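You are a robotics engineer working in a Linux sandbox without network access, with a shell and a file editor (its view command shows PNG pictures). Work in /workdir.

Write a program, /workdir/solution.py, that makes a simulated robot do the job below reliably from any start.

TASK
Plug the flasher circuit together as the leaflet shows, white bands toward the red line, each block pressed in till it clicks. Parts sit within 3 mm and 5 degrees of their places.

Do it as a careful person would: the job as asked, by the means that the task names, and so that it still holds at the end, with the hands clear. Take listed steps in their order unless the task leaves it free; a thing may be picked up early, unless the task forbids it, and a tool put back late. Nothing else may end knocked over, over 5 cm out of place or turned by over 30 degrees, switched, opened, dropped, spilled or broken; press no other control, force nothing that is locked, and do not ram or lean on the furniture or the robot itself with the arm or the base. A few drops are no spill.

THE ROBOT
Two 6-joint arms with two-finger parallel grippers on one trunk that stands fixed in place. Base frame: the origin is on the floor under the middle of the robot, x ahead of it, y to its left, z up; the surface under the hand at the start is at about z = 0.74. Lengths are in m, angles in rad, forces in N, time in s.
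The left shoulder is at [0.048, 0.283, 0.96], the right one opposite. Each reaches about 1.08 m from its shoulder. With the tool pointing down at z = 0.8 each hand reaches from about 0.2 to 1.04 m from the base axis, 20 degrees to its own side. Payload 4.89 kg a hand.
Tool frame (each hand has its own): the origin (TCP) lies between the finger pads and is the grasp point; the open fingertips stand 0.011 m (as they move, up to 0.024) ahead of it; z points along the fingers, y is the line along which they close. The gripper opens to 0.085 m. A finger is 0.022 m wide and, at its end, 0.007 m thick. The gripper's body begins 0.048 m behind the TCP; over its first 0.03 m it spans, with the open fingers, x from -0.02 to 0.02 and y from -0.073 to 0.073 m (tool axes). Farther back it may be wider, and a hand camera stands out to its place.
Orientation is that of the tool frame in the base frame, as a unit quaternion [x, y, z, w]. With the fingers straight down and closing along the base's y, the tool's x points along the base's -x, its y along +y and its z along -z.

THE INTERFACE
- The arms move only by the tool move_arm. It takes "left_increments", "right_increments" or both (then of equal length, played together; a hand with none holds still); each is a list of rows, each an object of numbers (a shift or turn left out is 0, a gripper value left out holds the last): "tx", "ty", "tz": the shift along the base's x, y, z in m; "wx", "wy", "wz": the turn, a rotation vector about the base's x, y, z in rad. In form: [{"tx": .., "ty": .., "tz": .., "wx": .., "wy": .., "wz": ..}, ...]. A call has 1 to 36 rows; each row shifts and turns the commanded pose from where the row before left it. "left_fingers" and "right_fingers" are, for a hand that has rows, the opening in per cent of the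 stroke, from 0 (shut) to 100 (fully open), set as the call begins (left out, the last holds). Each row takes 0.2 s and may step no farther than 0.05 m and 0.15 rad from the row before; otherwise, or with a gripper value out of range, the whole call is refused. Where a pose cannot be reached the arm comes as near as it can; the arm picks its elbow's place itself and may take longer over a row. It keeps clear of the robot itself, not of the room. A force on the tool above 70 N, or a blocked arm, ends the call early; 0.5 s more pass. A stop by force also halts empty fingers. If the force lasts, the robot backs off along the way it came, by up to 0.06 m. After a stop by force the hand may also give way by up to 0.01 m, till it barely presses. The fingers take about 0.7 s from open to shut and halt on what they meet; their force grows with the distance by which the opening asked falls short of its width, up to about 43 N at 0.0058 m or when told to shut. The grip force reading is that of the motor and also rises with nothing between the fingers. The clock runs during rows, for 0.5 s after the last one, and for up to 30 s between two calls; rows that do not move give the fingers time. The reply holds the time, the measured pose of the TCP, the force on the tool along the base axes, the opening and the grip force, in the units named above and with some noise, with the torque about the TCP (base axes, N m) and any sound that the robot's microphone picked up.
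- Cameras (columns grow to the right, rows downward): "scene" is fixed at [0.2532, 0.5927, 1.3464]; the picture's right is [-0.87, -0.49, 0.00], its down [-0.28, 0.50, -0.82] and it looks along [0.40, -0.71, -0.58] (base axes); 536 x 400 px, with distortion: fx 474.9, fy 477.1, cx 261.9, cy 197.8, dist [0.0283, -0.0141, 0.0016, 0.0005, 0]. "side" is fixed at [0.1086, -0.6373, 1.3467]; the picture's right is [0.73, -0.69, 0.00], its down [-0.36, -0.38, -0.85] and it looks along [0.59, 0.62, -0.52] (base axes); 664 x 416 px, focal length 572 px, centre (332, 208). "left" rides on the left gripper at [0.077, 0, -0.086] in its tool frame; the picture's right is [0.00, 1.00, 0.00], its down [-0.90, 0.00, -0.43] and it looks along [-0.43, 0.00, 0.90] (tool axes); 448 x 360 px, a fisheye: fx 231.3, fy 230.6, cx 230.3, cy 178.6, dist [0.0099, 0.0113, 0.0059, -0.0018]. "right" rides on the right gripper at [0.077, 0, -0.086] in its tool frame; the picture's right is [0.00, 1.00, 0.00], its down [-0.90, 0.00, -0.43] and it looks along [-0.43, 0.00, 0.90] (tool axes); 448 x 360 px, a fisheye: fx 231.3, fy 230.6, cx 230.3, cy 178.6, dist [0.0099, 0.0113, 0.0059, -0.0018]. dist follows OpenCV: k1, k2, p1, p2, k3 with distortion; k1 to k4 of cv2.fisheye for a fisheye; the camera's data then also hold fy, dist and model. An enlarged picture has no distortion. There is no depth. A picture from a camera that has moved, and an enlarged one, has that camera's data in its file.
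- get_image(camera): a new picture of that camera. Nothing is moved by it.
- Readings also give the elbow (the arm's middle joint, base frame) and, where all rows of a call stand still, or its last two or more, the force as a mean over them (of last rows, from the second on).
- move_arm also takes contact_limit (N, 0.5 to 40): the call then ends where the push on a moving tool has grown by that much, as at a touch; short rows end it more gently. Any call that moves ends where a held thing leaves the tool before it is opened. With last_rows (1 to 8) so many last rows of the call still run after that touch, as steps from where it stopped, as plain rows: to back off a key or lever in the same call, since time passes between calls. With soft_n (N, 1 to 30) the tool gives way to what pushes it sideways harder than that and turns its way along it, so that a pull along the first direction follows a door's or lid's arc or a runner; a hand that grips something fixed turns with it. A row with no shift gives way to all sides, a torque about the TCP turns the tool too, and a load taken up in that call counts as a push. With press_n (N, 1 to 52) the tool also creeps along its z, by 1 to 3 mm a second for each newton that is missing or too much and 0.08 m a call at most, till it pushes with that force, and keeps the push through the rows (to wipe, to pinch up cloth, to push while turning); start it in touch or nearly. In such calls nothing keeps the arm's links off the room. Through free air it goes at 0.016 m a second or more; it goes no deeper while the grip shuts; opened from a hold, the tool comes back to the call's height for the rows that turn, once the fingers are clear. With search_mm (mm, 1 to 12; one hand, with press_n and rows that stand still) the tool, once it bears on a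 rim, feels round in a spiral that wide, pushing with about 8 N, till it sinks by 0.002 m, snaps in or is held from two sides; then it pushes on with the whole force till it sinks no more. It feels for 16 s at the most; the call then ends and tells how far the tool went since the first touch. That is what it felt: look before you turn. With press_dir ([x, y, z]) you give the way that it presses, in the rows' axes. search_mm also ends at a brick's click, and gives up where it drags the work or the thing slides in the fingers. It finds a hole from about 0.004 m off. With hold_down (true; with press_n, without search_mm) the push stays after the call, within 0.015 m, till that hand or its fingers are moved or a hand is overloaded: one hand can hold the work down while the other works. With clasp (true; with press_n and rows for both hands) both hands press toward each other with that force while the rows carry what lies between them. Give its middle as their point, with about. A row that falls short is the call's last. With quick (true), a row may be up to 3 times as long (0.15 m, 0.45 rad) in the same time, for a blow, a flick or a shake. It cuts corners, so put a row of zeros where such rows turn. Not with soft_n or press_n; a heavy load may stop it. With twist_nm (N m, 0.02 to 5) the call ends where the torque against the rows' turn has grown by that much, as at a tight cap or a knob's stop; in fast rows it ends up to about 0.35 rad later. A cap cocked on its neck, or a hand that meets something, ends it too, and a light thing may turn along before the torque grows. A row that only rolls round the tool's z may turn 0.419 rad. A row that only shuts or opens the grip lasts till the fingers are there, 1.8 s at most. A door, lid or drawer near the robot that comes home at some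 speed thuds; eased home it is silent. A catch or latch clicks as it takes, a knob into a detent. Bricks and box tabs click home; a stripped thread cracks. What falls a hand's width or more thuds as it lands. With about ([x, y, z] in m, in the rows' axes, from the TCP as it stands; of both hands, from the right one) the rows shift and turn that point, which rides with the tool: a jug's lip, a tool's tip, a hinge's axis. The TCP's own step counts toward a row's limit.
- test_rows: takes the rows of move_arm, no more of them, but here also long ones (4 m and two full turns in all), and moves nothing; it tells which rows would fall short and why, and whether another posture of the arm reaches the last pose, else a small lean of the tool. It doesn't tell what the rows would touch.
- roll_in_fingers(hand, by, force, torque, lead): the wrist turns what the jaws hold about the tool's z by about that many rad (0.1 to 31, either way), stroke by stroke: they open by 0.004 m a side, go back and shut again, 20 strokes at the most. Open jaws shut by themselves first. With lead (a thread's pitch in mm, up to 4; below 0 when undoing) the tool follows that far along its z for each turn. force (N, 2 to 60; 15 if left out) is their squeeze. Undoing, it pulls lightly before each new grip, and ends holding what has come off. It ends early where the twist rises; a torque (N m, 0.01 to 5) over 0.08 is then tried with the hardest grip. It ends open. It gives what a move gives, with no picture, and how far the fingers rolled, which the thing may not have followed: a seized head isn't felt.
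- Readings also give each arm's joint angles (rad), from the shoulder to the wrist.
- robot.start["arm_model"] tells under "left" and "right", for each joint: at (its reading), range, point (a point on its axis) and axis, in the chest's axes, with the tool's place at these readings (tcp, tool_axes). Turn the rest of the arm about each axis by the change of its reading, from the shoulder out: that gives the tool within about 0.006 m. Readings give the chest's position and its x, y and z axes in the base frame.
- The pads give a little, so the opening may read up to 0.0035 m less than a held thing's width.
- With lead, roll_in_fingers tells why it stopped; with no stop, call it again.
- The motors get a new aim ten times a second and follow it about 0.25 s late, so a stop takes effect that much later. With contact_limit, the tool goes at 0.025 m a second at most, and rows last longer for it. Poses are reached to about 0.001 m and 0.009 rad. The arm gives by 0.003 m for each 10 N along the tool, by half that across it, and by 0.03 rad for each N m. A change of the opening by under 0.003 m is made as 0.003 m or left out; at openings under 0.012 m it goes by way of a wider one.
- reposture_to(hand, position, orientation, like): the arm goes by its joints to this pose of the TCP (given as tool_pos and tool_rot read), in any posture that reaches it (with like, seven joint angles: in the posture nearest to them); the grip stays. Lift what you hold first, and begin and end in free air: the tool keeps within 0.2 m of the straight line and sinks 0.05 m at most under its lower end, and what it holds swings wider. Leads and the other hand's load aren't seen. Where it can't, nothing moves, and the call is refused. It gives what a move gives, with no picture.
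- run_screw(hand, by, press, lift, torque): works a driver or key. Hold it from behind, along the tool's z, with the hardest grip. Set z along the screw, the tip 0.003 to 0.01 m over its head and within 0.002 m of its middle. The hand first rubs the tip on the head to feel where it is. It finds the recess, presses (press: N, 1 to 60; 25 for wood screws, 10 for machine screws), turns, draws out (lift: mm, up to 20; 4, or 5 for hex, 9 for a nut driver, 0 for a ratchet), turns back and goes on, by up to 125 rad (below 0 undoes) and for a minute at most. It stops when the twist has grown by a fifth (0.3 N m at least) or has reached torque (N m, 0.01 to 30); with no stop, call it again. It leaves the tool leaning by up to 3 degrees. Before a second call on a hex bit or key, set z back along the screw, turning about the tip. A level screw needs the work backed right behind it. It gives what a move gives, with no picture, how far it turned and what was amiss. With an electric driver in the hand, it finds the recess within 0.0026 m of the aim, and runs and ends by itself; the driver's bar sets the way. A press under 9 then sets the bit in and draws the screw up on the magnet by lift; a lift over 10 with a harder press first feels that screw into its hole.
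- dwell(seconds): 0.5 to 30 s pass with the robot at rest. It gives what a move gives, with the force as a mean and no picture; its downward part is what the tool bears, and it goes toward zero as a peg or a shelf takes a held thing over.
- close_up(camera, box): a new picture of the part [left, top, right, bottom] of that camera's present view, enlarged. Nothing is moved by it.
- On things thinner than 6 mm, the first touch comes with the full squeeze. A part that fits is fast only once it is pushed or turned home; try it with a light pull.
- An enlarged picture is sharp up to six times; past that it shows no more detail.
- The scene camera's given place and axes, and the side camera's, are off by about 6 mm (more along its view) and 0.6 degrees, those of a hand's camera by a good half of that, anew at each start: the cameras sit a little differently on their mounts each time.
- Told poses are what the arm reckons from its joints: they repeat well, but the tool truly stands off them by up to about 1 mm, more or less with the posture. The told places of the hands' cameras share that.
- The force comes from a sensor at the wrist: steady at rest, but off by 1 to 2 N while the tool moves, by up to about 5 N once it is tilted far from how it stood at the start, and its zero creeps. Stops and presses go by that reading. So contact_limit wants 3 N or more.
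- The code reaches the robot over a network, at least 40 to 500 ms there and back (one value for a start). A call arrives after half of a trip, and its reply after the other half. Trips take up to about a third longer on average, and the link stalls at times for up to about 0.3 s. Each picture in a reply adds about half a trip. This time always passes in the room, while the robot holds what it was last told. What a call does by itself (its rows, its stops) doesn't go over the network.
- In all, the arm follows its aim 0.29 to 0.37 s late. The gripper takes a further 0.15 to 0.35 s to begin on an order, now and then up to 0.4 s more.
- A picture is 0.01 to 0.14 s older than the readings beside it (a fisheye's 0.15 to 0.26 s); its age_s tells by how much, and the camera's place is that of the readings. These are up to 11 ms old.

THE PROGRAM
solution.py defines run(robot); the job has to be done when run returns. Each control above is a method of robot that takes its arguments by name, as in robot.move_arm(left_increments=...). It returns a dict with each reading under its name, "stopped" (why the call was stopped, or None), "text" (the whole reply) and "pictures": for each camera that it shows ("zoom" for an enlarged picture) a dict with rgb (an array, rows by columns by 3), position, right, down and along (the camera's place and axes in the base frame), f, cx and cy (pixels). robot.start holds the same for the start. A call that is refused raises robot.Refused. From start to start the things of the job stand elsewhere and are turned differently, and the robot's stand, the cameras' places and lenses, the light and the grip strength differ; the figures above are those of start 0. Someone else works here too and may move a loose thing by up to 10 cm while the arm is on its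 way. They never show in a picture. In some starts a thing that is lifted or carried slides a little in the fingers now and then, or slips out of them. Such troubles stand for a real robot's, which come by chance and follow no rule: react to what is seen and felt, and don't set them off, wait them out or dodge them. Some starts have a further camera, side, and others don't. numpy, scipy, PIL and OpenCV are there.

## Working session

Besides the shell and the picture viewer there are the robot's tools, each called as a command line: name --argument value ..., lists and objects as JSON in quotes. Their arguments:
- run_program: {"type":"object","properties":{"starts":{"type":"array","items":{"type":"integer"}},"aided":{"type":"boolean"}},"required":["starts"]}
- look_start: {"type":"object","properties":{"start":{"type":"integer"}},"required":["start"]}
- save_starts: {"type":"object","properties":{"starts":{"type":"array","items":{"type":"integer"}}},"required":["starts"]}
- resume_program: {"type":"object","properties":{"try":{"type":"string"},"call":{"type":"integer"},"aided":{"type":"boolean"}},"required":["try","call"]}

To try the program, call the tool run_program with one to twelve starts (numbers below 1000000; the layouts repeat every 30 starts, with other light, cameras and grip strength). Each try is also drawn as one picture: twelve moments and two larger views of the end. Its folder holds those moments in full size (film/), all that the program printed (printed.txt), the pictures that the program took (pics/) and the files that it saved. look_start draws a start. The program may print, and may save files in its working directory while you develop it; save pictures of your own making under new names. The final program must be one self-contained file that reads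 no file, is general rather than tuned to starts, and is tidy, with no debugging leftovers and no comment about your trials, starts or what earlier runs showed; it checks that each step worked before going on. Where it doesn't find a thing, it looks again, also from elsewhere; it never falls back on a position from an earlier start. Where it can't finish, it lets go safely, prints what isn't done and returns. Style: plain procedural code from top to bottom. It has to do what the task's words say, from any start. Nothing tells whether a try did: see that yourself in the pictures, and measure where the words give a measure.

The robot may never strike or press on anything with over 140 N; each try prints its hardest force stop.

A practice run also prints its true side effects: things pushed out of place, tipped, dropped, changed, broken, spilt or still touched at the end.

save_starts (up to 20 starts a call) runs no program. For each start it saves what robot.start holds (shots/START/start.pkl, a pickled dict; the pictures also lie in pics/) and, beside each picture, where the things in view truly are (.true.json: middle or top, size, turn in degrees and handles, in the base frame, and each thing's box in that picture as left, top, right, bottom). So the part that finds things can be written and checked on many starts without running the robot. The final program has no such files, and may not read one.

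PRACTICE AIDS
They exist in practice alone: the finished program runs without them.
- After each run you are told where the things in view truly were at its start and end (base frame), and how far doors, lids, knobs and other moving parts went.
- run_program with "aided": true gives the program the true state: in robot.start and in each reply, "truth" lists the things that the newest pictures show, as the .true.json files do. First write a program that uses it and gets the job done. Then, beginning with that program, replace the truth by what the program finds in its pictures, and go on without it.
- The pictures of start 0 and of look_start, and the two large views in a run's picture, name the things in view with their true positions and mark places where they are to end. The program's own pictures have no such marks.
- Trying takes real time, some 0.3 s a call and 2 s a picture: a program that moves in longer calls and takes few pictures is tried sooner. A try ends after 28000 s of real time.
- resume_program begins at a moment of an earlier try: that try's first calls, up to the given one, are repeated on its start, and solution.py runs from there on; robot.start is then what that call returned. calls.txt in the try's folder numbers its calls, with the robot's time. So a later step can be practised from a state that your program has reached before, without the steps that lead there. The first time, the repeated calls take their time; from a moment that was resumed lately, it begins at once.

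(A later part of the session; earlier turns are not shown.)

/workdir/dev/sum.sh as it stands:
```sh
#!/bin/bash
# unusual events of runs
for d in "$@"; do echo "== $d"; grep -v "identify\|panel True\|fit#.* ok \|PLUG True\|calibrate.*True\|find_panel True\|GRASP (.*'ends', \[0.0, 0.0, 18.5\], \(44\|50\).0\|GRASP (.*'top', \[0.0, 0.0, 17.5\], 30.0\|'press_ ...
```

```bash
cd /workdir; cat src/50_plan.py src/60_handle.py src/70_main.py
```

```text
# ---------------------------------------------------------------- planning

@functools.cache
def holds(kind, style):
    """The poses in the tool's frame of a block that is held in that style."""
    closing, approach, depth = {"top": (1, 2, 17.5 * MM), "ends": (0, 1, 18.5 * MM),
                                "side": (1, 0, HALF_LENGTH[kind] + 11 * MM)}[style]
    return [pose_of((0, 0, depth), axes) for axes in Rotation.create_group("O").as_matrix().round()
            if axes[1, closing] and axes[2, approach] and axes[2, 2] < 1]


def grip_size(kind, hold):
    return 2 * body_half(kind)[np.abs(hold[1, :3]).argmax()]


def tool_for(pose, hold):
    """Where the tool is when it has that hold of a block at the pose."""
    return pose @ np.linalg.inv(hold)


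def room(job, points, boxes):
    """How far the points stay from the boxes and the furniture, up to 2 cm; nothing if they touch the table."""
    gaps, low = [0.02, furniture_gap(job, points)], points[points[:, 2] < job["table"] + 0.08]
    if len(low) > 0:
        middle = low.mean(0)
        reach = np.linalg.norm(low - middle, axis=1).max() + 0.02
        gaps += [box_distance(box, low).min() for box in boxes if box_distance(box, middle) < reach]
    return min(gaps) if points[:, 2].min() > job["table"] + MM else 0.0


def reachable(job, hand, pose, distance):
    """Whether the hand can be at the pose and at that distance back from it."""
    return all(solve_joints(job, hand, backed(pose, back)) is not None for back in (0, distance))


def effort(hand, pose):
    """Less for a tool that is upright, on its own side, and has its camera away from the leaflet."""
    return -SIDE[hand] * pose[1, 3] + 0.05 * pose[0, 0] + (1 + pose[2, 2])


def setbacks(job, block):
    """The tool's poses at which something went amiss with a block at this place."""
    return [pose for pose in job["setbacks"] if apart(pose, block["pose"]) < 0.038]


def repeats(job, block, pose):
    return sum(np.linalg.norm(rotvec(pose.T @ tried)) < 0.6 for tried in setbacks(job, block))


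def grasps(job, block):
    """The ways in which a hand can close on the block where it lies, the best first."""
    kind, boxes, found = block["kind"], obstacles(job, block), []
    for style in STYLES:
        for hold, offset, slack in itertools.product(holds(kind, style), (0, -3 * MM, 3 * MM), (12 * MM, 7 * MM)):
            hold = shifted(hold, (offset, 0, 0))
            pose, opening = tool_for(block["pose"], hold), grip_size(kind, hold) + slack
            if pose[2, 2] > -0.7 or offset and style != "ends":
                continue
            gap = room(job, to_base(pose, hand_points(opening)), boxes)
            cost = repeats(job, block, pose) + 10 * (abs(offset) - slack) - 80 * min(gap, 3.5 * MM)
            found += [{"kind": kind, "hand": hand, "style": style, "hold": hold, "opening": opening, "cost": cost + effort(hand, pose)}
                      for hand in HANDS if gap > CLEARANCE and reachable(job, hand, pose, 0.1)]
    return sorted(found, key=lambda grasp: grasp["cost"])


def choose_seat(job, hand, kind, hold, sockets):
    """The cost, socket and seat in the panel's frame that suit a held block best, or None."""
    options = []
    for socket, flip in itertools.product(sockets, (0,) if kind in BANDED else (0, np.pi)):
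        seat = socket_seat(socket) @ flat_pose(0, 0, 0, flip)
        pose = tool_for(job["panel"] @ seat, hold)
        if reachable(job, hand, pose, 0.05):
            options.append((effort(hand, pose), socket, seat))
    return min(options, key=lambda option: option[0], default=None)


def meeting_pose(job, giver, hold, yaw):
    """A block's pose over the panel, with its top toward the taker and both hands leaning by 45 degrees."""
    top, along = (turn(UP * yaw) @ unit(np.array([0, -SIDE[giver], rise])) for rise in (1.0, -1.0))
    y = along * np.sign(hold[2, 1])
    return pose_of(job["panel"][:3, 3] + UP * 0.08, np.c_[np.cross(y, top), y, top])


def meetings(job, giver, given_holds, taken_holds):
    """The cost, the block's pose and the two holds for each way in which the hands can meet at a block."""
    found = []
    for yaw, given, taken in itertools.product((0, 0.4, -0.4), given_holds, taken_holds):
        meeting = meeting_pose(job, giver, given, yaw)
        giving, taking = tool_for(meeting, given), tool_for(meeting, taken)
        if reachable(job, giver, giving, 0.06) and reachable(job, OTHER[giver], taking, 0.1):
            found.append((abs(yaw) + 0.02 * taking[0, 0], meeting, given, taken))
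    return sorted(found, key=lambda option: option[0])


def choose_meeting(job, giver, kind, hold, sockets):
    """The cost, the block's pose and the taker's hold for a hand-over that leads to a socket, or None."""
    options = [(cost + seat[0], meeting, taken) for cost, meeting, _, taken in meetings(job, giver, [hold], holds(kind, "top"))
               if (seat := choose_seat(job, OTHER[giver], kind, taken, sockets))]
    return min(options, key=lambda option: option[0], default=None)


def choose_grasp(job, block, sockets):
    """The best grasp from which the block can go on into a socket, else one to lay it elsewhere, or None."""
    options = grasps(job, block)
    for grasp in options:
        onward = {"top": choose_seat, "ends": choose_meeting}.get(grasp["style"])
        if onward and onward(job, grasp["hand"], block["kind"], grasp["hold"], sockets):
            return grasp
    return options[0] if options else None


def choose_rest(job, load):
    """The tool's pose for setting a held block down on the panel's bare part so that it ends on its side."""
    hand, kind, hold = load["hand"], load["kind"], load["hold"]
    lean, boxes, options = {"top": 0.45, "ends": 0.0, "side": 0.7}[load["style"]], obstacles(job)[1:], []
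    for x, yaw in itertools.product((0, -0.035, 0.035), np.arange(8) * np.pi / 4):
        pose = tool_pose((0, 0, 0), yaw) @ pose_of(axes=turn((lean, 0, 0)))
        body = box_points(block_boxes(kind, pose @ hold), 4 * MM)
        offset = to_base(job["panel"], np.array([x, -0.068, 0])) - np.r_[body[:, :2].mean(0), body[:, 2].min()]
        pose = shifted(pose, offset)
        if reachable(job, hand, pose, 0.06):
            gap = room(job, np.r_[body + offset, to_base(pose, hand_points(grip_size(kind, hold) + 8 * MM))], boxes)
            options.append((effort(hand, pose) + 5 * abs(x) - 80 * min(gap, 0.012), pose))
    return min(options, key=lambda option: option[0], default=(0, None))[1]


def choose_press(job, hand, block):
    """The pose for setting the shut fingers on a block, leaning them where they need the room, or None."""
    pose, boxes, options = block["pose"], obstacles(job, block), []
    top = pose[:3, 3] + UP * (np.abs(pose[2, :3]) @ body_half(block["kind"]))
    along = pose[:3, np.argmax(body_half(block["kind"]) * (np.abs(pose[2, :3]) < 0.7))]
    for yaw, lean in itertools.product(np.arctan2(along[1], along[0]) + np.arange(8) * np.pi / 4, (0, 0.2, 0.4, 0.55)):
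        tip = FINGER[0, 0] * (lean > 0), 0, FINGERTIP
        press = tool_pose(top, yaw) @ pose_of(axes=turn((0, -lean, 0))) @ pose_of(np.negative(tip))
        gap = min(room(job, to_base(backed(press, back), hand_points(0.0)), boxes) for back in (0, 0.05))
        if gap > 0 and reachable(job, hand, press, 0.05):
            options.append((repeats(job, block, press) + effort(hand, press) + lean / 2 - 80 * min(gap, 6 * MM), press))
    return min(options, key=lambda option: option[0], default=(0, None))[1]


def choose_drag(job, hand, block, press, shortest):
    """A short, free shift of a block under the pressing fingers that leaves room to grasp it, or None."""
    kind, pose, boxes, options = block["kind"], block["pose"], obstacles(job, block), []
    grips = [(tool_for(pose, hold), hand_points(grip_size(kind, hold) + 12 * MM))
             for style in STYLES for hold in holds(kind, style) if tool_for(pose, hold)[2, 2] < -0.8]
    body = box_points(block_boxes(kind, pose), 3 * MM)
    moving = np.r_[body[body[:, 2] > body[:, 2].min() + 6 * MM], to_base(press, hand_points(0.0))]
    least, front = min(room(job, moving, boxes) - 0.5 * MM, MM), min(pose[0, 3], job["front"] + 0.035)
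    for yaw in yaw_and_tilt(press)[0] + np.arange(24) * np.pi / 12:
        for distance in spread(6 * MM, 0.12, 4 * MM):
            shift = turn(UP * yaw)[:, 0] * distance
            if pose[0, 3] + shift[0] < front or room(job, moving + shift, boxes) <= least:
                break
            gap, grip = max(((room(job, to_base(grip, points) + shift, boxes), shifted(grip, shift + (0.01, 0, 0))) for grip, points in grips),
                            key=lambda option: option[0], default=(0, None))
            if gap > 0 and distance >= shortest and reachable(job, hand, grip, 0.1):
                options.append((0.06 * distance + 0.02 * shift[0] - min(gap, 9 * MM), shift))
                if gap > 9 * MM:
                    break
    return min(options, key=lambda option: option[0], default=(0, None))[1]
# ---------------------------------------------------------------- handling

def holding(job, load):
    return -4 * MM < width(job, load["hand"]) - grip_size(load["kind"], load["hold"]) < 2 * MM


def held_pose(job, load):
    return tool(job, load["hand"]) @ load["hold"]


def twins(kind, pose):
    """The pose and those half turns of it that leave a block's body as it is and not upside down."""
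    axes = ((0, 0, 0), (1, 0, 0), (0, 1, 0), (0, 0, 1)) if kind in BANDED else ((0, 0, 0), (1, 0, 0))
    poses = [pose @ pose_of(axes=turn(np.pi * np.array(axis))) for axis in axes]
    return [twin for twin in poses if twin[2, 2] > -0.7]


def image_shifts(view, pose, reach):
    """Shifts of the pose across the camera's line of sight."""
    sight = unit(pose[:3, 3] - view["pose"][:3, 3])
    right = unit(np.cross(view["pose"][:3, 1], sight))
    steps = spread(-reach, reach, 0.8 * MM)
    return grid(steps, steps) @ np.array([right, np.cross(sight, right)])


def measure_held(job, load, viewer):
    """Measures with the viewer's camera how a block sits in the hand; returns whether it was seen there."""
    hand, kind, hold = load["hand"], load["kind"], load["hold"]
    view = close_view(job, viewer, held_pose(job, load)[:3, 3], 0.035) if holding(job, load) else None
    if view is None:
        return False
    holder = view["tool"] if viewer == hand else tool(job, hand)
    covers = finger_boxes(holder, grip_size(kind, hold) + 2 * MM)
    if viewer == hand:
        view["fingers"] = []
    if viewer == hand and load["style"] == "top":
        # Seen end on, the block shows only its place between the pads and how far it has slid out.
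        turns, sigma = [hold[:3, :3]], np.r_[0.2 * MM, 0.5 * MM, 3 * MM, np.full(3, 0.003)]
        shifts = grid([0], [0], spread(-8 * MM, 16 * MM, 0.4 * MM)) @ holder[:3, :3].T
    else:
        square = min(holds(kind, load["style"]), key=lambda other: -np.trace(other.T @ hold))[:3, :3]
        turns = [turn((0, swing, 0)) @ square for swing in spread(-0.6, 0.6, 0.06)]
        sigma = np.r_[np.full(3, 3 * MM), np.where(np.abs(square[1]) > 0.7, 0.1, 0.003)]
        shifts = image_shifts(view, holder @ hold, 12 * MM)
    flips = (0, np.pi) if kind in BANDED else (0,)
    poses = [holder @ pose_of(hold[:3, 3] * [1, 0, 1], axes @ turn(UP * flip)) for axes in turns for flip in flips]
    pose = fit_block(job, kind, [view], poses, shifts, lambda _: sigma, covers)
    if pose is not None:
        load["hold"] = np.linalg.inv(holder) @ pose
    return pose is not None


def close_on(job, load, goal):
    """Goes gently to the goal and shuts the fingers; returns whether they hold the block, else backs out."""
    hand, start, opening = load["hand"], tool(job, load["hand"]), width(job, load["hand"])
    if not move(job, hand, goal, contact_limit=5.0) or apart(goal, tool(job, hand)) < 2 * MM:
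        set_fingers(job, hand, 0)
        if holding(job, load):
            return True
        set_fingers(job, hand, max(opening, width(job, hand) + 6 * MM))
    move(job, hand, start)
    return False


def pick_up(job, block, load):
    """Measures the block from close by, closes on it and lifts it; returns whether the fingers got it."""
    hand, kind, hold = load["hand"], load["kind"], load["hold"]
    park(job, OTHER[hand])
    set_fingers(job, hand, load["opening"])
    above = backed(tool_for(block["pose"], hold), 0.045)
    view = close_view(job, hand, block["pose"][:3, 3], 0.035) if travel(job, hand, above) else None
    if view is None:
        return False
    views = [view, block["view"]] if block["view"]["hand"] == hand else [view]
    pose = fit_block(job, kind, views, twins(kind, block["pose"]), image_shifts(view, block["pose"], 4 * MM),
                     lambda guess: resting_sigma(guess) * 3)
    if pose is None or np.linalg.norm(rotvec(pose.T @ block["pose"])) > 0.25:
        return False
    goal = tool_for(pose, hold)
    if goal[2, 2] < -np.cos(0.05):
        goal = tool_pose(goal[:3, 3], yaw_and_tilt(goal)[0])
    if not close_on(job, load, goal):
        return False
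    forget(job, block)
    move(job, hand, backed(goal, 0.02), contact_limit=30.0)
    move(job, hand, above)
    return True


def hand_over(job, load, sockets):
    """Passes a block that is held by its ends to the other hand; returns whether that hand has it."""
    giver, taker, kind = load["hand"], OTHER[load["hand"]], load["kind"]
    for measured in (False, True):
        choice = choose_meeting(job, giver, kind, load["hold"], sockets)
        if choice is None or not travel(job, giver, tool_for(choice[1], load["hold"])):
            return False
        if not measured and not measure_held(job, load, giver):
            return False
    taken = {"kind": kind, "hand": taker, "style": "top", "hold": choice[2]}
    goal, expected, pose = tool_for(choice[1], taken["hold"]), held_pose(job, load), None
    set_fingers(job, taker, 0.03)
    if travel(job, taker, backed(goal, 0.1)) and not move(job, taker, backed(goal, 0.05)) and holding(job, load):
        view, sigma = close_view(job, taker, expected[:3, 3], 0.035), np.r_[np.full(3, 1.5 * MM), np.full(3, 0.01)]
        pose = fit_block(job, kind, [view], [expected], image_shifts(view, expected, 6 * MM), lambda _: sigma,
                         finger_boxes(tool(job, giver), width(job, giver)))
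    if pose is None or not close_on(job, taken, tool_for(pose, taken["hold"])):
        move(job, taker, backed(tool(job, taker), 0.06))
        park(job, taker)
        return False
    set_fingers(job, giver, grip_size(kind, load["hold"]) + 14 * MM)
    move(job, giver, backed(tool(job, giver), 0.06))
    load.update(taken)
    measure_held(job, load, giver)
    park(job, giver)
    return True


def show(job, load):
    """Holds a block, gripped from the top, broadside to the other hand's camera to measure its swing."""
    hand, viewer = load["hand"], OTHER[load["hand"]]
    for _, meeting, facing, _ in meetings(job, viewer, holds(load["kind"], "ends"), [load["hold"]])[:1]:
        if holding(job, load) and travel(job, hand, tool_for(meeting, load["hold"])) and travel(job, viewer, backed(tool_for(meeting, facing), 0.06)):
            measure_held(job, load, viewer)
    park(job, viewer)


def sight_panel(job, hand, covers=()):
    """Brings the panel's pose up to date from where the hand is; returns whether it was there."""
    view = wide_view(job, hand)
    covers = [*covers, *(box for block in known_blocks(job) for box in block_boxes(block["kind"], block["pose"]))]
    pose, agreeing, _ = refine_panel(view, job["panel"], covers=covers)
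    there = agreeing > max(40, 0.55 * in_sight(view, to_base(pose, panel_probes()[0]), covers).sum())
    if there:
        job["panel"] = flat_pose(*pose[:3, 3], yaw_of(pose))
    return there


def line_up(job, load, seat):
    """Brings the pins just over their holes; returns whether the camera shows them there."""
    hand, kind = load["hand"], load["kind"]
    for tolerance in np.linspace(0.5, 1.5, 6) * MM:
        goal = tool_for(shifted(job["panel"] @ seat, UP * (PIN_LENGTH + 4 * MM)), load["hold"])
        near = apart(goal, tool(job, hand)) < 0.03 and np.linalg.norm(rotvec(goal.T @ tool(job, hand))) < 0.3
        if near:
            move(job, hand, goal)
        elif not travel(job, hand, shifted(goal, UP * 0.02)):
            return False
        if not measure_held(job, load, hand):
            return False
        if not sight_panel(job, hand, block_boxes(kind, held_pose(job, load))):
            find_panel(job, [hand])
            continue
        error = np.linalg.inv(job["panel"] @ seat) @ held_pose(job, load)
        tips = to_base(error, np.array([0, 0, -HALF_HEIGHT - PIN_LENGTH]))
        if near and np.linalg.norm(tips[:2]) < tolerance and np.linalg.norm(rotvec(error)) < 0.03:
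            return True
    return False


def press_home(job, load, seat):
    """Slides the pins in, feeling for the holes if they meet a rim, and presses; returns whether it clicked."""
    hand, home = load["hand"], tool_for(job["panel"] @ seat, load["hold"])
    move(job, hand, shifted(home, UP * 2 * MM), contact_limit=8.0)
    for push, may_feel in ((22.0, True), (30.0, False), (38.0, False)):
        on_rim = tool(job, hand)[2, 3] - home[2, 3] > 7 * MM
        if job["reading"].get("heard") or not holding(job, load) or on_rim and not may_feel:
            break
        play(job, hand, still(8), press_n=push, press_dir=[0.0, 0.0, -1.0], **({"search_mm": 4.0} if on_rim else {}))
    return "snap" in str(job["reading"].get("heard"))


def let_go(job, load):
    set_fingers(job, load["hand"], grip_size(load["kind"], load["hold"]) + 10 * MM)
    move(job, load["hand"], backed(tool(job, load["hand"]), 0.05))


def is_seated(job, hand, kind, seat):
    """Whether the hand's camera shows, from one of three sides, such a block in the seat, the right way round."""
    home, start = job["panel"] @ seat, tool(job, hand)
    covers = [box for block in known_blocks(job) for box in block_boxes(block["kind"], block["pose"])]
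    for yaw in (0, 0.8, -0.8):
        travel(job, hand, tool_pose(start[:3, 3], yaw_and_tilt(start)[0] + yaw))
        view = close_view(job, hand, home[:3, 3], 0.035)
        pose = fit_block(job, kind, [view], twins(kind, home), image_shifts(view, home, 4 * MM), resting_sigma, covers)
        if pose is not None and apart(pose, home) < 3 * MM and np.linalg.norm(rotvec(home.T @ pose)) < np.radians(5):
            return True
    return False


def note_plugged(job, hand, kind, name, seat):
    """Checks a block that has clicked and notes it as plugged in, unless it is seen lying beside its socket."""
    seated = is_seated(job, hand, kind, seat)
    job["plugged"][name] = kind, seat
    if not seated:
        scan(job, hand)
        if any(apart(block["pose"], job["panel"] @ seat) < 0.06 for block in loose(job, kind)):
            del job["plugged"][name]
        else:
            print(f"{name} clicked home, but the camera could not confirm its place.")
    return name in job["plugged"]


def plug_in(job, load, sockets):
    """Presses the held block into one of the sockets and lets go; returns whether it is home."""
    hand, kind = load["hand"], load["kind"]
    for attempt in range(3):
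        if attempt > 0:
            show(job, load)
        choice = choose_seat(job, hand, kind, load["hold"], sockets)
        if choice is None or not holding(job, load):
            return False
        _, socket, seat = choice
        if line_up(job, load, seat):
            above = tool(job, hand)
            if press_home(job, load, seat):
                let_go(job, load)
                return note_plugged(job, hand, kind, socket[0], seat)
            move(job, hand, above, contact_limit=30.0)
    return False


def put_down(job, load):
    """Lays the held block on the panel's bare part, from where it can be taken anew."""
    hand, rest = load["hand"], choose_rest(job, load)
    if rest is not None and travel(job, hand, shifted(rest, UP * 0.02)):
        move(job, hand, shifted(rest, -UP * 3 * MM), contact_limit=3.0)
    let_go(job, load)


def drag_clear(job, block, shortest):
    """Slides a block to where there is room to grasp it, with the shut fingertips on it; returns whether it did."""
    hand, slid = "left" if block["pose"][1, 3] > 0 else "right", False
    press = choose_press(job, hand, block)
    shift = None if press is None or in_holes(job, block) else choose_drag(job, hand, block, press, shortest)
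    if shift is None:
        return False
    park(job, OTHER[hand])
    set_fingers(job, hand, 0)
    if travel(job, hand, shifted(press, UP * 0.015)):
        move(job, hand, shifted(press, -UP * 4 * MM), contact_limit=3.0)
        slid = apart(press, tool(job, hand)) < 3 * MM
    if slid:
        poses = [shifted(press, s * shift) for s in spread(0, 1, 3 * MM / np.linalg.norm(shift))]
        play(job, hand, still(2) + rows_along(poses) + still(1), press_n=5.0, press_dir=[0.0, 0.0, -1.0])
        block["pose"] = shifted(block["pose"], (tool(job, hand) - press)[:3, 3] * [1, 1, 0])
    else:
        job["setbacks"].append(press)
    move(job, hand, backed(tool(job, hand), 0.04))
    hover(job, hand, block["pose"][:3, 3])
    set_fingers(job, hand, 0.045)
    return slid
# ---------------------------------------------------------------- the job

def fetch(job, block, sockets):
    """Picks the block up, or slides it to a better place for the next try; returns the load or None."""
    load, stubborn = choose_grasp(job, block, sockets), len(setbacks(job, block)) >= 2
    if (load is None or stubborn) and drag_clear(job, block, 0.0 if load is None else 0.04):
        return None
    if load is not None and pick_up(job, block, load):
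        return load
    job["setbacks"].append(block["pose"] if load is None else tool_for(block["pose"], load["hold"]))
    return None


def deliver(job, load, sockets):
    """Brings a held block into one of the sockets; failing that, empties the hand and looks where the block is."""
    if load["style"] == "top":
        show(job, load)
    for _ in range(2):
        if load["style"] == "ends" and holding(job, load):
            hand_over(job, load, sockets)
    if load["style"] == "top" and plug_in(job, load, sockets):
        return
    if holding(job, load):
        put_down(job, load)
    hovering = hover(job, load["hand"], tool(job, load["hand"])[:3, 3])
    set_fingers(job, load["hand"], 0.045)
    if hovering:
        scan(job, load["hand"])


def empty(job, sockets):
    return [socket for socket in sockets if socket[0] not in job["plugged"]]


def fill(job, kind, sockets):
    """Plugs blocks of one kind into their sockets; returns whether all are filled."""
    for _ in range(14):
        free = empty(job, sockets)
        for way in SURVEYS:
            if len(loose(job, kind)) < len(free):
                survey(job, *way)
        if not free or not loose(job, kind):
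            break
        block = inspect(job, min(loose(job, kind), key=lambda block: len(setbacks(job, block)) - block["pose"][2, 3]))
        load = None if block is None else fetch(job, block, free)
        if load is not None:
            deliver(job, load, free)
    return not empty(job, sockets)


def run(robot):
    job = start_job(robot)
    if not any(find_panel(job, hands) and all(calibrate(job, hand) for hand in HANDS) for hands in (HANDS, HANDS[::-1], HANDS)):
        print("Nothing is plugged in: the panel was not found.")
        return
    for kind, sockets in LEAFLET:
        if not fill(job, kind, sockets):
            break
    for hand in HANDS:
        park(job, hand)
    missing = [socket[0] for _, sockets in LEAFLET for socket in empty(job, sockets)]
    print("Not plugged in: " + ", ".join(missing) if missing else "All blocks are plugged in.")
```

```bash
cd /workdir; W=170 dev/sum.sh runs/015_start56 runs/015_start47 runs/015_start48 | grep -v "contact_limit': 8.0}\|search_mm.*snap\|'contact_limit': 3.0\|press_n': 5.0"
```

```text
== runs/015_start56
[75 108] survey 2 12 0.395 ('772.0, 44.0, 740.0', 2.0)
[85 133]  fit#19 pick_up blue right NO [-37.93, 0.0, 0.0, 0.0, 0.02] [-39.0, -52.0] d [-3.4, 1.4, 2.8] [0.0, 0.2, 0.0]
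[85 133] PICK_UP False [0.0851, 0.0445] [[-0.1, 0.1, -0.6], [-0.2, -0.3, -0.1]]
[137 219] INSPECT None blue [750.5, -236.3, 749.2]
[478 822]  fit#94 measure_held transistor left NO [67.19, 56.3, 0.62, 0.11, 0.92] [67.0, 49.0] hold [-0.4, -0.2, 18.7] [-0.0, 3.2, 0.0]
[478 822] HAND_OVER False [0.0381, 0.0459] [[-2.8, 0.8, -1.6], [0.8, 0.0, -0.1]]
[481 826]  fit#95 measure_held transistor left NO [71.31, 60.96, 0.67, 0.11, 0.91] [71.0, 49.0] hold [-0.9, -0.1, 19.8] [-0.0, 3.9, 0.0]
[481 826] HAND_OVER False [0.0381, 0.0459] [[-2.9, 0.9, -1.4], [0.5, 0.2, -0.3]]
[487 840] PUT_DOWN None [0.0479, 0.0459] [[-0.4, -0.7, -1.5], [0.9, 0.1, -0.4]]
[518 882] survey 2 4 0.396 ('773.0, 44.0, 740.0', 2.0)
[537 933]  fit#101 measure_held transistor left NO [73.73, 62.24, 0.68, 0.13, 0.92] [74.0, 54.0] hold [-1.3, -0.1, 20.6] [-0.0, 4.3, 0.0]
[537 933] HAND_OVER False [0.0381, 0.0459] [[-2.7, 0.6, -1.8], [0.7, 0.2, -0.3]]
[540 937]  fit#102 measure_held transistor left NO [73.49, 62.07, 0.68, 0.13, 0.92] [73.0, 51.0] hold [-1.3, -0.1, 20.6] [-0.0, 4.2, 0.0]
[540 937] HAND_OVER False [0.0381, 0.0459] [[-2.8, 0.7, -1.5], [0.6, 0.4, -0.2]]
[546 952] PUT_DOWN None [0.0479, 0.0459] [[-0.3, -0.5, -1.8], [0.5, 0.3, -0.1]]
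[578 998] survey 2 4 0.396 ('773.0, 44.0, 740.0', 2.0)
[597 1049]  fit#109 measure_held transistor left NO [72.57, 61.03, 0.67, 0.12, 0.92] [73.0, 53.0] hold [-1.1, -0.1, 20.3] [-0.0, 3.9, 0.0]
[597 1049] HAND_OVER False [0.0381, 0.0459] [[-2.7, 1.0, -1.8], [0.5, 0.1, -0.1]]
[600 1053]  fit#110 measure_held transistor left NO [72.78, 61.34, 0.67, 0.13, 0.92] [73.0, 54.0] hold [-1.2, -0.1, 20.3] [-0.0, 3.9, 0.0]
[600 1053] HAND_OVER False [0.0381, 0.0459] [[-2.9, 1.4, -2.0], [0.4, 0.2, 0.0]]
[606 1068] PUT_DOWN None [0.0479, 0.0459] [[0.0, 0.0, -1.9], [0.7, 0.0, -0.2]]
[637 1111] survey 2 4 0.396 ('773.0, 44.0, 740.0', 2.0)
[656 1160]  fit#116 measure_held transistor left NO [76.83, 65.08, 0.71, 0.12, 0.93] [77.0, 54.0] hold [-1.9, -0.1, 20.5] [-0.0, 4.1, 0.0]
[656 1160] HAND_OVER False [0.0381, 0.0459] [[-2.6, 0.9, -1.8], [0.7, -0.1, -0.4]]
[659 1164]  fit#117 measure_held transistor left NO [76.72, 65.11, 0.71, 0.12, 0.92] [77.0, 53.0] hold [-2.0, -0.1, 20.5] [-0.0, 4.0, 0.0]
[659 1164] HAND_OVER False [0.0381, 0.0459] [[-3.0, 1.0, -2.0], [0.9, -0.1, -0.4]]
[665 1179] PUT_DOWN None [0.0479, 0.0459] [[0.2, -0.1, -1.0], [0.8, 0.1, 0.0]]
[696 1222] survey 2 4 0.396 ('773.0, 44.0, 740.0', 2.0)
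[703 1246] INSPECT None transistor [561.1, 20.4, 773.0]
[730 1288] survey 2 4 0.396 ('773.0, 44.0, 740.0', 2.0)
[761 1359]  fit#129 measure_held transistor left NO [69.61, 53.07, 0.74, 0.14, 0.92] [70.0, 57.0] hold [-0.2, -1.5, 17.5] [0.0, 0.3, 0.0]
== runs/015_start47
[72 108] survey 2 11 0.446 ('814.0, -93.0, 740.0', 0.0)
[129 210]   move left {} [0.74, 0.1144, 0.8704] [0.9, 0.2, 0.2] 0.0 heard thud stopped in row 5 (left hand): the held thing left the tool; the commanded pose is now the m
[129 212]   TRAVEL False left [665.8, -26.6, 856.4] [740.0, 114.4, 870.4]
[129 212] HAND_OVER False [0.0, 0.0459] [[0.9, 0.2, 0.2], [0.0, 0.0, -0.3]]
[238 388]  fit#47 pick_up yellow right NO [-45.32, 0.0, 0.0, 0.0, 0.03] [-14.0, -50.0] d [2.9, 0.3, 0.2] [0.6, 0.0, -0.0]
[238 388] PICK_UP False [0.0459, 0.044] [[-0.5, 0.2, 0.1], [0.4, 0.2, 0.3]]
[246 397] INSPECT None yellow [522.2, -264.5, 749.1]
[498 853]  fit#96 measure_held transistor left NO [72.77, 65.51, 0.72, 0.04, 0.9] [73.0, 46.0] hold [0.1, -0.1, 18.3] [-0.0, 0.6, 0.0]
[498 853] HAND_OVER False [0.0381, 0.0281] [[3.2, 0.3, 2.6], [0.9, 0.4, -0.1]]
[501 857]  fit#97 measure_held transistor left NO [72.23, 65.95, 0.72, 0.04, 0.89] [72.0, 48.0] hold [0.1, -0.0, 18.3] [-0.0, 0.6, 0.0]
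[501 857] HAND_OVER False [0.0381, 0.0281] [[3.5, -0.2, 2.7], [0.7, 0.5, -0.1]]
[507 872] PUT_DOWN None [0.0481, 0.0281] [[-0.1, -0.5, -0.4], [0.8, 0.7, -0.3]]
[539 917] survey 2 4 0.446 ('814.0, -92.0, 740.0', 0.0)
[585 1014]  fit#109 is_seated transistor left NO [46.3, 62.83, 0.74, 0.09, -1.0] [46.0, 3.0] d [0.3, 0.3, 0.3] [-0.0, 0.1, 0.4]
[589 1022]  fit#110 is_seated transistor left NO [43.56, 73.76, 0.66, 0.1, -1.0] [44.0, -10.0] d [0.8, 0.3, 0.4] [0.0, 0.1, 0.1]
[607 1059]   move right {} [0.5999, -0.4072, 0.871] [0.0, 1.0, -0.3] 0.0 heard None stopped in row 4 (right hand): the held thing left the tool; the commanded pose is now
[607 1060]   TRAVEL False right [664.9, -53.6, 856.7] [599.9, -407.2, 871.0]
[607 1060] HAND_OVER False [0.0281, 0.0] [[-0.4, -1.0, 0.4], [0.0, 1.0, -0.3]]
== runs/015_start48
[71 103] survey 2 12 0.496 ('864.0, -4.0, 740.0', -3.0)
[181 288]  fit#35 pick_up yellow right NO [-44.82, 0.07, 0.0, 0.0, 0.04] [-36.0, -43.0] d [-2.0, 1.4, -3.4] [-0.0, 0.6, 0.0]
[181 288] PICK_UP False [0.0281, 0.0428] [[-0.1, -0.1, 0.4], [0.5, -0.3, 0.6]]
[233 374] INSPECT None yellow [822.3, -375.8, 749.2]
[527 874] HAND_OVER False [0.052, 0.038] [[-0.2, -0.4, 0.2], [0.0, 0.0, -0.1]]
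[527 874] HAND_OVER False [0.052, 0.038] [[-0.2, -0.4, 0.2], [0.0, 0.0, -0.1]]
[534 888] PUT_DOWN None [0.052, 0.0481] [[0.1, -0.5, 0.6], [0.4, 0.6, 0.1]]
[554 930]  fit#101 measure_held transistor left NO [74.37, 65.4, 0.72, 0.13, 0.88] [74.0, 47.0] hold [-1.9, -0.6, 19.5] [-0.0, 3.7, 0.0]
[554 930] HAND_OVER False [0.038, 0.0449] [[-1.3, -1.2, 1.0], [0.0, 0.1, 0.4]]
[557 934]  fit#102 measure_held transistor left NO [72.76, 63.47, 0.69, 0.13, 0.88] [73.0, 44.0] hold [-1.8, -0.6, 19.5] [-0.0, 3.6, -0.0]
[557 934] HAND_OVER False [0.038, 0.0449] [[-1.5, -1.8, 1.0], [-0.3, 0.2, 0.2]]
[563 948] PUT_DOWN None [0.0481, 0.0449] [[0.0, -0.4, 0.1], [0.1, 0.0, 0.4]]
[585 997]  fit#106 measure_held transistor left NO [75.35, 65.69, 0.72, 0.14, 0.88] [75.0, 46.0] hold [-1.7, -0.3, 18.6] [-0.0, 3.4, 0.0]
[585 997] HAND_OVER False [0.038, 0.0449] [[-1.2, -1.4, 0.5], [0.0, 0.1, 0.3]]
[588 1001]  fit#107 measure_held transistor left NO [75.86, 66.15, 0.72, 0.14, 0.88] [76.0, 45.0] hold [-1.7, -0.3, 18.6] [-0.0, 3.3, 0.0]
[588 1001] HAND_OVER False [0.038, 0.0449] [[-1.7, -1.4, 1.2], [0.1, 0.4, -0.1]]
[594 1015] PUT_DOWN None [0.0481, 0.0449] [[0.2, -0.6, 0.1], [1.1, 0.1, 0.7]]
[616 1064]  fit#111 measure_held transistor left NO [64.39, 57.29, 0.63, 0.06, 0.89] [64.0, 44.0] hold [0.1, -0.3, 18.4] [-0.0, 0.4, 0.0]
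[616 1064] HAND_OVER False [0.038, 0.0449] [[-1.0, -1.8, 0.7], [0.2, 0.0, 0.2]]
```

```bash
cd /workdir; cat dev/show.py dev/common.py; python3 dev/show.py runs/015_start56 4 1 93 94 101 129; cp v/show.png v/a.png; python3 dev/show.py runs/015_start47 4 1 95 96 109 110; cp v/show.png v/b.png; grep transistor runs/015_start*/trace.txt | grep "fit#" | awk '{print $1,$4,$5,$6,$7,$8,$9,$10,$11,$12,$13}' | grep -v identify | awk '{print $1,$3,$5,$6,$10}' | sed -e 's/runs.015_start//' -e 's/.trace.txt:\[[0-9]*//' | awk '{k=$1" "$3; a[k]=a[k]" "$2":"$5} END{for(k in a)print k,a[k]}' | sort | sed -e 's/measure_held/m/g; s/pick_up/p/g; s/hand_over/h/g; s/is_seated/s/g; s/,//g' | cut -c1-200
```

```text
import sys; exec(open('/workdir/dev/common.py').read())
L=pickle.load(open(sys.argv[1]+'/log.pkl','rb'))
ims=[]
for i in map(int,sys.argv[4:]):
    f=L['fits'][i]; v=dict(f['views'][0]); v['rgb']=v['rgb'].astype('f4')
    ims.append(draw(v,f['kind'],f['pose'],f['covers'],txt='#%d %s %s'%(i,f['who'],f['ok'])))
tile(ims,int(sys.argv[2]),'/workdir/v/show.png',float(sys.argv[3]))
import sys,glob,pickle,json,time,os
src=''.join(open(f).read()+'\n\n' for f in sorted(glob.glob('/workdir/src/[0-9]*.py')))
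exec(compile(src,'all_src','exec'))
np.set_printoptions(precision=4,suppress=True,linewidth=170)
def truth(s):
    T={}
    for f in glob.glob(f'/workdir/shots/{s%30}/pics/*.true.json'):
        for t in json.load(open(f))['things']: T[(t['name'],tuple(t['centre']))]=t
    return list(T.values())
def load(f):
    d=pickle.load(open(f,'rb'))
    for k in('calz','sv','z'):
        for v in d[k]: v['rgb']=v['rgb'].astype('f4')
    return d
def old_job(f):
    d=load(f)
    job={'panel':d['panel'],'calibration':{h:{'offset':np.zeros(3),'told_mount':d['mount'][h],'mount':d['mount'][h]} for h in HANDS},'white':{}}
    for h in HANDS:
        vs=[v for v in d['calz'] if v['hand']==h]; ts=[v['tool'] for v in vs]
        P,mis=solve_calibration(job,h,vs,ts); job['panel']=P
        job['white'][h]=panel_white(place_view(job,vs[0]),P)
        print(h,P[:3,3],mis*1e3,job['calibration'][h]['mount'][:3,3]*1e3,job['calibration'][h]['offset']*1e3,job['white'][h])
    job['table']=P[2,3]-PANEL_SIZE[2]
    for k in('calz','sv','z'):
        for v in d[k]: place_view(job,v)
    return job,d
def tile(ims,n,out,sc=1):
    ims=[np.clip(i,0,255).astype('u1') for i in ims]
    if sc!=1: ims=[cv2.resize(i,None,fx=sc,fy=sc,interpolation=cv2.INTER_AREA if sc<1 else cv2.INTER_CUBIC) for i in ims]
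    H=max(i.shape[0] for i in ims);W=max(i.shape[1] for i in ims)
    ims=[np.pad(i,((0,H-i.shape[0]),(0,W-i.shape[1]),(0,0))) for i in ims]
    while len(ims)%n: ims.append(ims[0]*0)
    cv2.imwrite(out,np.vstack([np.hstack(ims[i:i+n]) for i in range(0,len(ims),n)])[:,:,::-1])
def draw(view,kind,pose,covers=(),match=None,sc=1,txt=''):
    im=np.clip(view['rgb'],0,255).astype('u1').copy()
    if sc!=1: im=cv2.resize(im,None,fx=sc,fy=sc,interpolation=cv2.INTER_CUBIC)
    if pose is not None:
        p,t,n,so=visible_edges(kind,pose,view,covers)
        for u,s in zip(project(view,to_base(pose,p)),so):
            cv2.circle(im,tuple(int(round(((a+.5)*sc-.5)*16)) for a in u),16,[(255,0,255),(0,255,255),(255,0,0),(0,255,0)][s],-1,cv2.LINE_AA,4)
    if txt: cv2.putText(im,txt,(3,16),0,0.55,(255,255,0),1,cv2.LINE_AA)
    return im
def new_job(s,run='009'):
    d=pickle.load(open(f'/workdir/runs/{run}_start{s}/data.pkl','rb'))
    for k in('sv','z'):
        for v in d[k]: v['rgb']=v['rgb'].astype('f4')
    for v in d['sv']+d['z']: place_view(d['job'],v)
    return d['job'],d
def all_jobs():
    out={}
    for s in(3,4,9,12,19,22,28,11): out[s]=new_job(s)
    for s in(0,14):
        job,d=old_job(f'/workdir/runs/008_start{s}/data.pkl'); out[s]=(job,d)
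    return out
def logged(run,upto=10**9):
    L=pickle.load(open(f'/workdir/runs/{run}/log.pkl','rb')); job=L['job']; job['blocks']=[]
    for f in L['fits'][:upto]:
        if f['who']=='identify' and f['ok']: job['blocks']=[b for b in job['blocks'] if apart(b['pose'],f['pose'])>0.016]+[{'kind':f['kind'],'pose':f['pose']}]
    return job,L
def wides(run,job):
    out=[]
    job['reading']=dict(job['reading'],left_gripper_width=0.085,right_gripper_width=0.085)
    for f in sorted(glob.glob(f'/workdir/runs/{run}/pics/*_left.json')+glob.glob(f'/workdir/runs/{run}/pics/*_right.json')):
        p=json.load(open(f)); p['rgb']=cv2.imread(f[:-5]+'.png')[:,:,::-1]
        out.append(dict(make_view(job,f.split('_')[-1][:-5],p),name=os.path.basename(f)))
    return out
31 ok  transistor:0.9] transistor:0.55] transistor:-1.0] transistor:0.7] transistor:-1.0] transistor:-1.0] transistor:-1.0] transistor:0.93] transistor:0.49] transistor:-1.0] transistor:0.61] transist
32 ok  transistor:0.92] transistor:0.48] transistor:-1.0] transistor:0.54] transistor:-1.0] transistor:-1.0] transistor:-1.0] transistor:0.68] transistor:0.45] transistor:-1.0] transistor:0.47] transi
36 ok  transistor:0.45] transistor:0.41] transistor:-1.0] transistor:0.55] transistor:-1.0] transistor:-1.0] transistor:-1.0] transistor:-1.0] transistor:0.8] transistor:0.44] transistor:-1.0] transis
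37 ok  transistor:0.9] transistor:0.57] transistor:-1.0] transistor:0.76] transistor:-1.0] transistor:-1.0] transistor:-1.0] transistor:0.91] transistor:0.45] transistor:-1.0] transistor:0.69] transis
38 ok  transistor:0.91] transistor:0.45] transistor:-1.0] transistor:0.51] transistor:-1.0] transistor:-1.0] transistor:-1.0] transistor:0.93] transistor:0.7] transistor:-1.0] transistor:0.84] transis
40 ok  transistor:0.9] transistor:0.91] transistor:-1.0] transistor:0.92] transistor:-1.0] transistor:-1.0] transistor:-1.0] transistor:0.66] transistor:0.49] transistor:-1.0] transistor:0.65] transis
43 ok  transistor:0.95] transistor:0.8] transistor:-1.0] transistor:0.86] transistor:-1.0] transistor:-1.0] transistor:-1.0] transistor:-1.0] transistor:0.61] transistor:0.45] transistor:-1.0] transis
46 ok  transistor:0.97] transistor:0.7] transistor:-1.0] transistor:0.89] transistor:-1.0] transistor:-1.0] transistor:-1.0] transistor:0.94] transistor:0.91] transistor:-1.0] transistor:0.94] transis
47 NO  transistor:0.9] transistor:0.89] transistor:-1.0] transistor:-1.0]
47 ok  transistor:0.98] transistor:0.89] transistor:0.7] transistor:-1.0] transistor:0.8] transistor:-1.0] transistor:-1.0] transistor:-1.0] transistor:0.94] transistor:0.93] transistor:0.71] transist
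48 NO  transistor:0.88] transistor:0.88] transistor:0.88] transistor:0.88] transistor:0.89]
48 ok  transistor:0.95] transistor:0.9] transistor:-1.0] transistor:0.89] transistor:-1.0] transistor:-1.0] transistor:-1.0] transistor:-1.0] transistor:0.97] transistor:0.94] transistor:0.94] transis
49 ok  transistor:0.93] transistor:0.83] transistor:-1.0] transistor:0.91] transistor:-1.0] transistor:-1.0] transistor:-1.0] transistor:0.78] transistor:0.53] transistor:-1.0] transistor:0.5] transis
56 NO  transistor:0.92] transistor:0.91] transistor:0.92] transistor:0.92] transistor:0.92] transistor:0.92] transistor:0.93] transistor:0.92] transistor:0.92]
56 ok  transistor:0.98] transistor:0.92] transistor:0.91] transistor:0.91] transistor:0.9] transistor:0.9] transistor:-1.0] transistor:-1.0] transistor:-1.0] transistor:-1.0] transistor:0.74] transist
```

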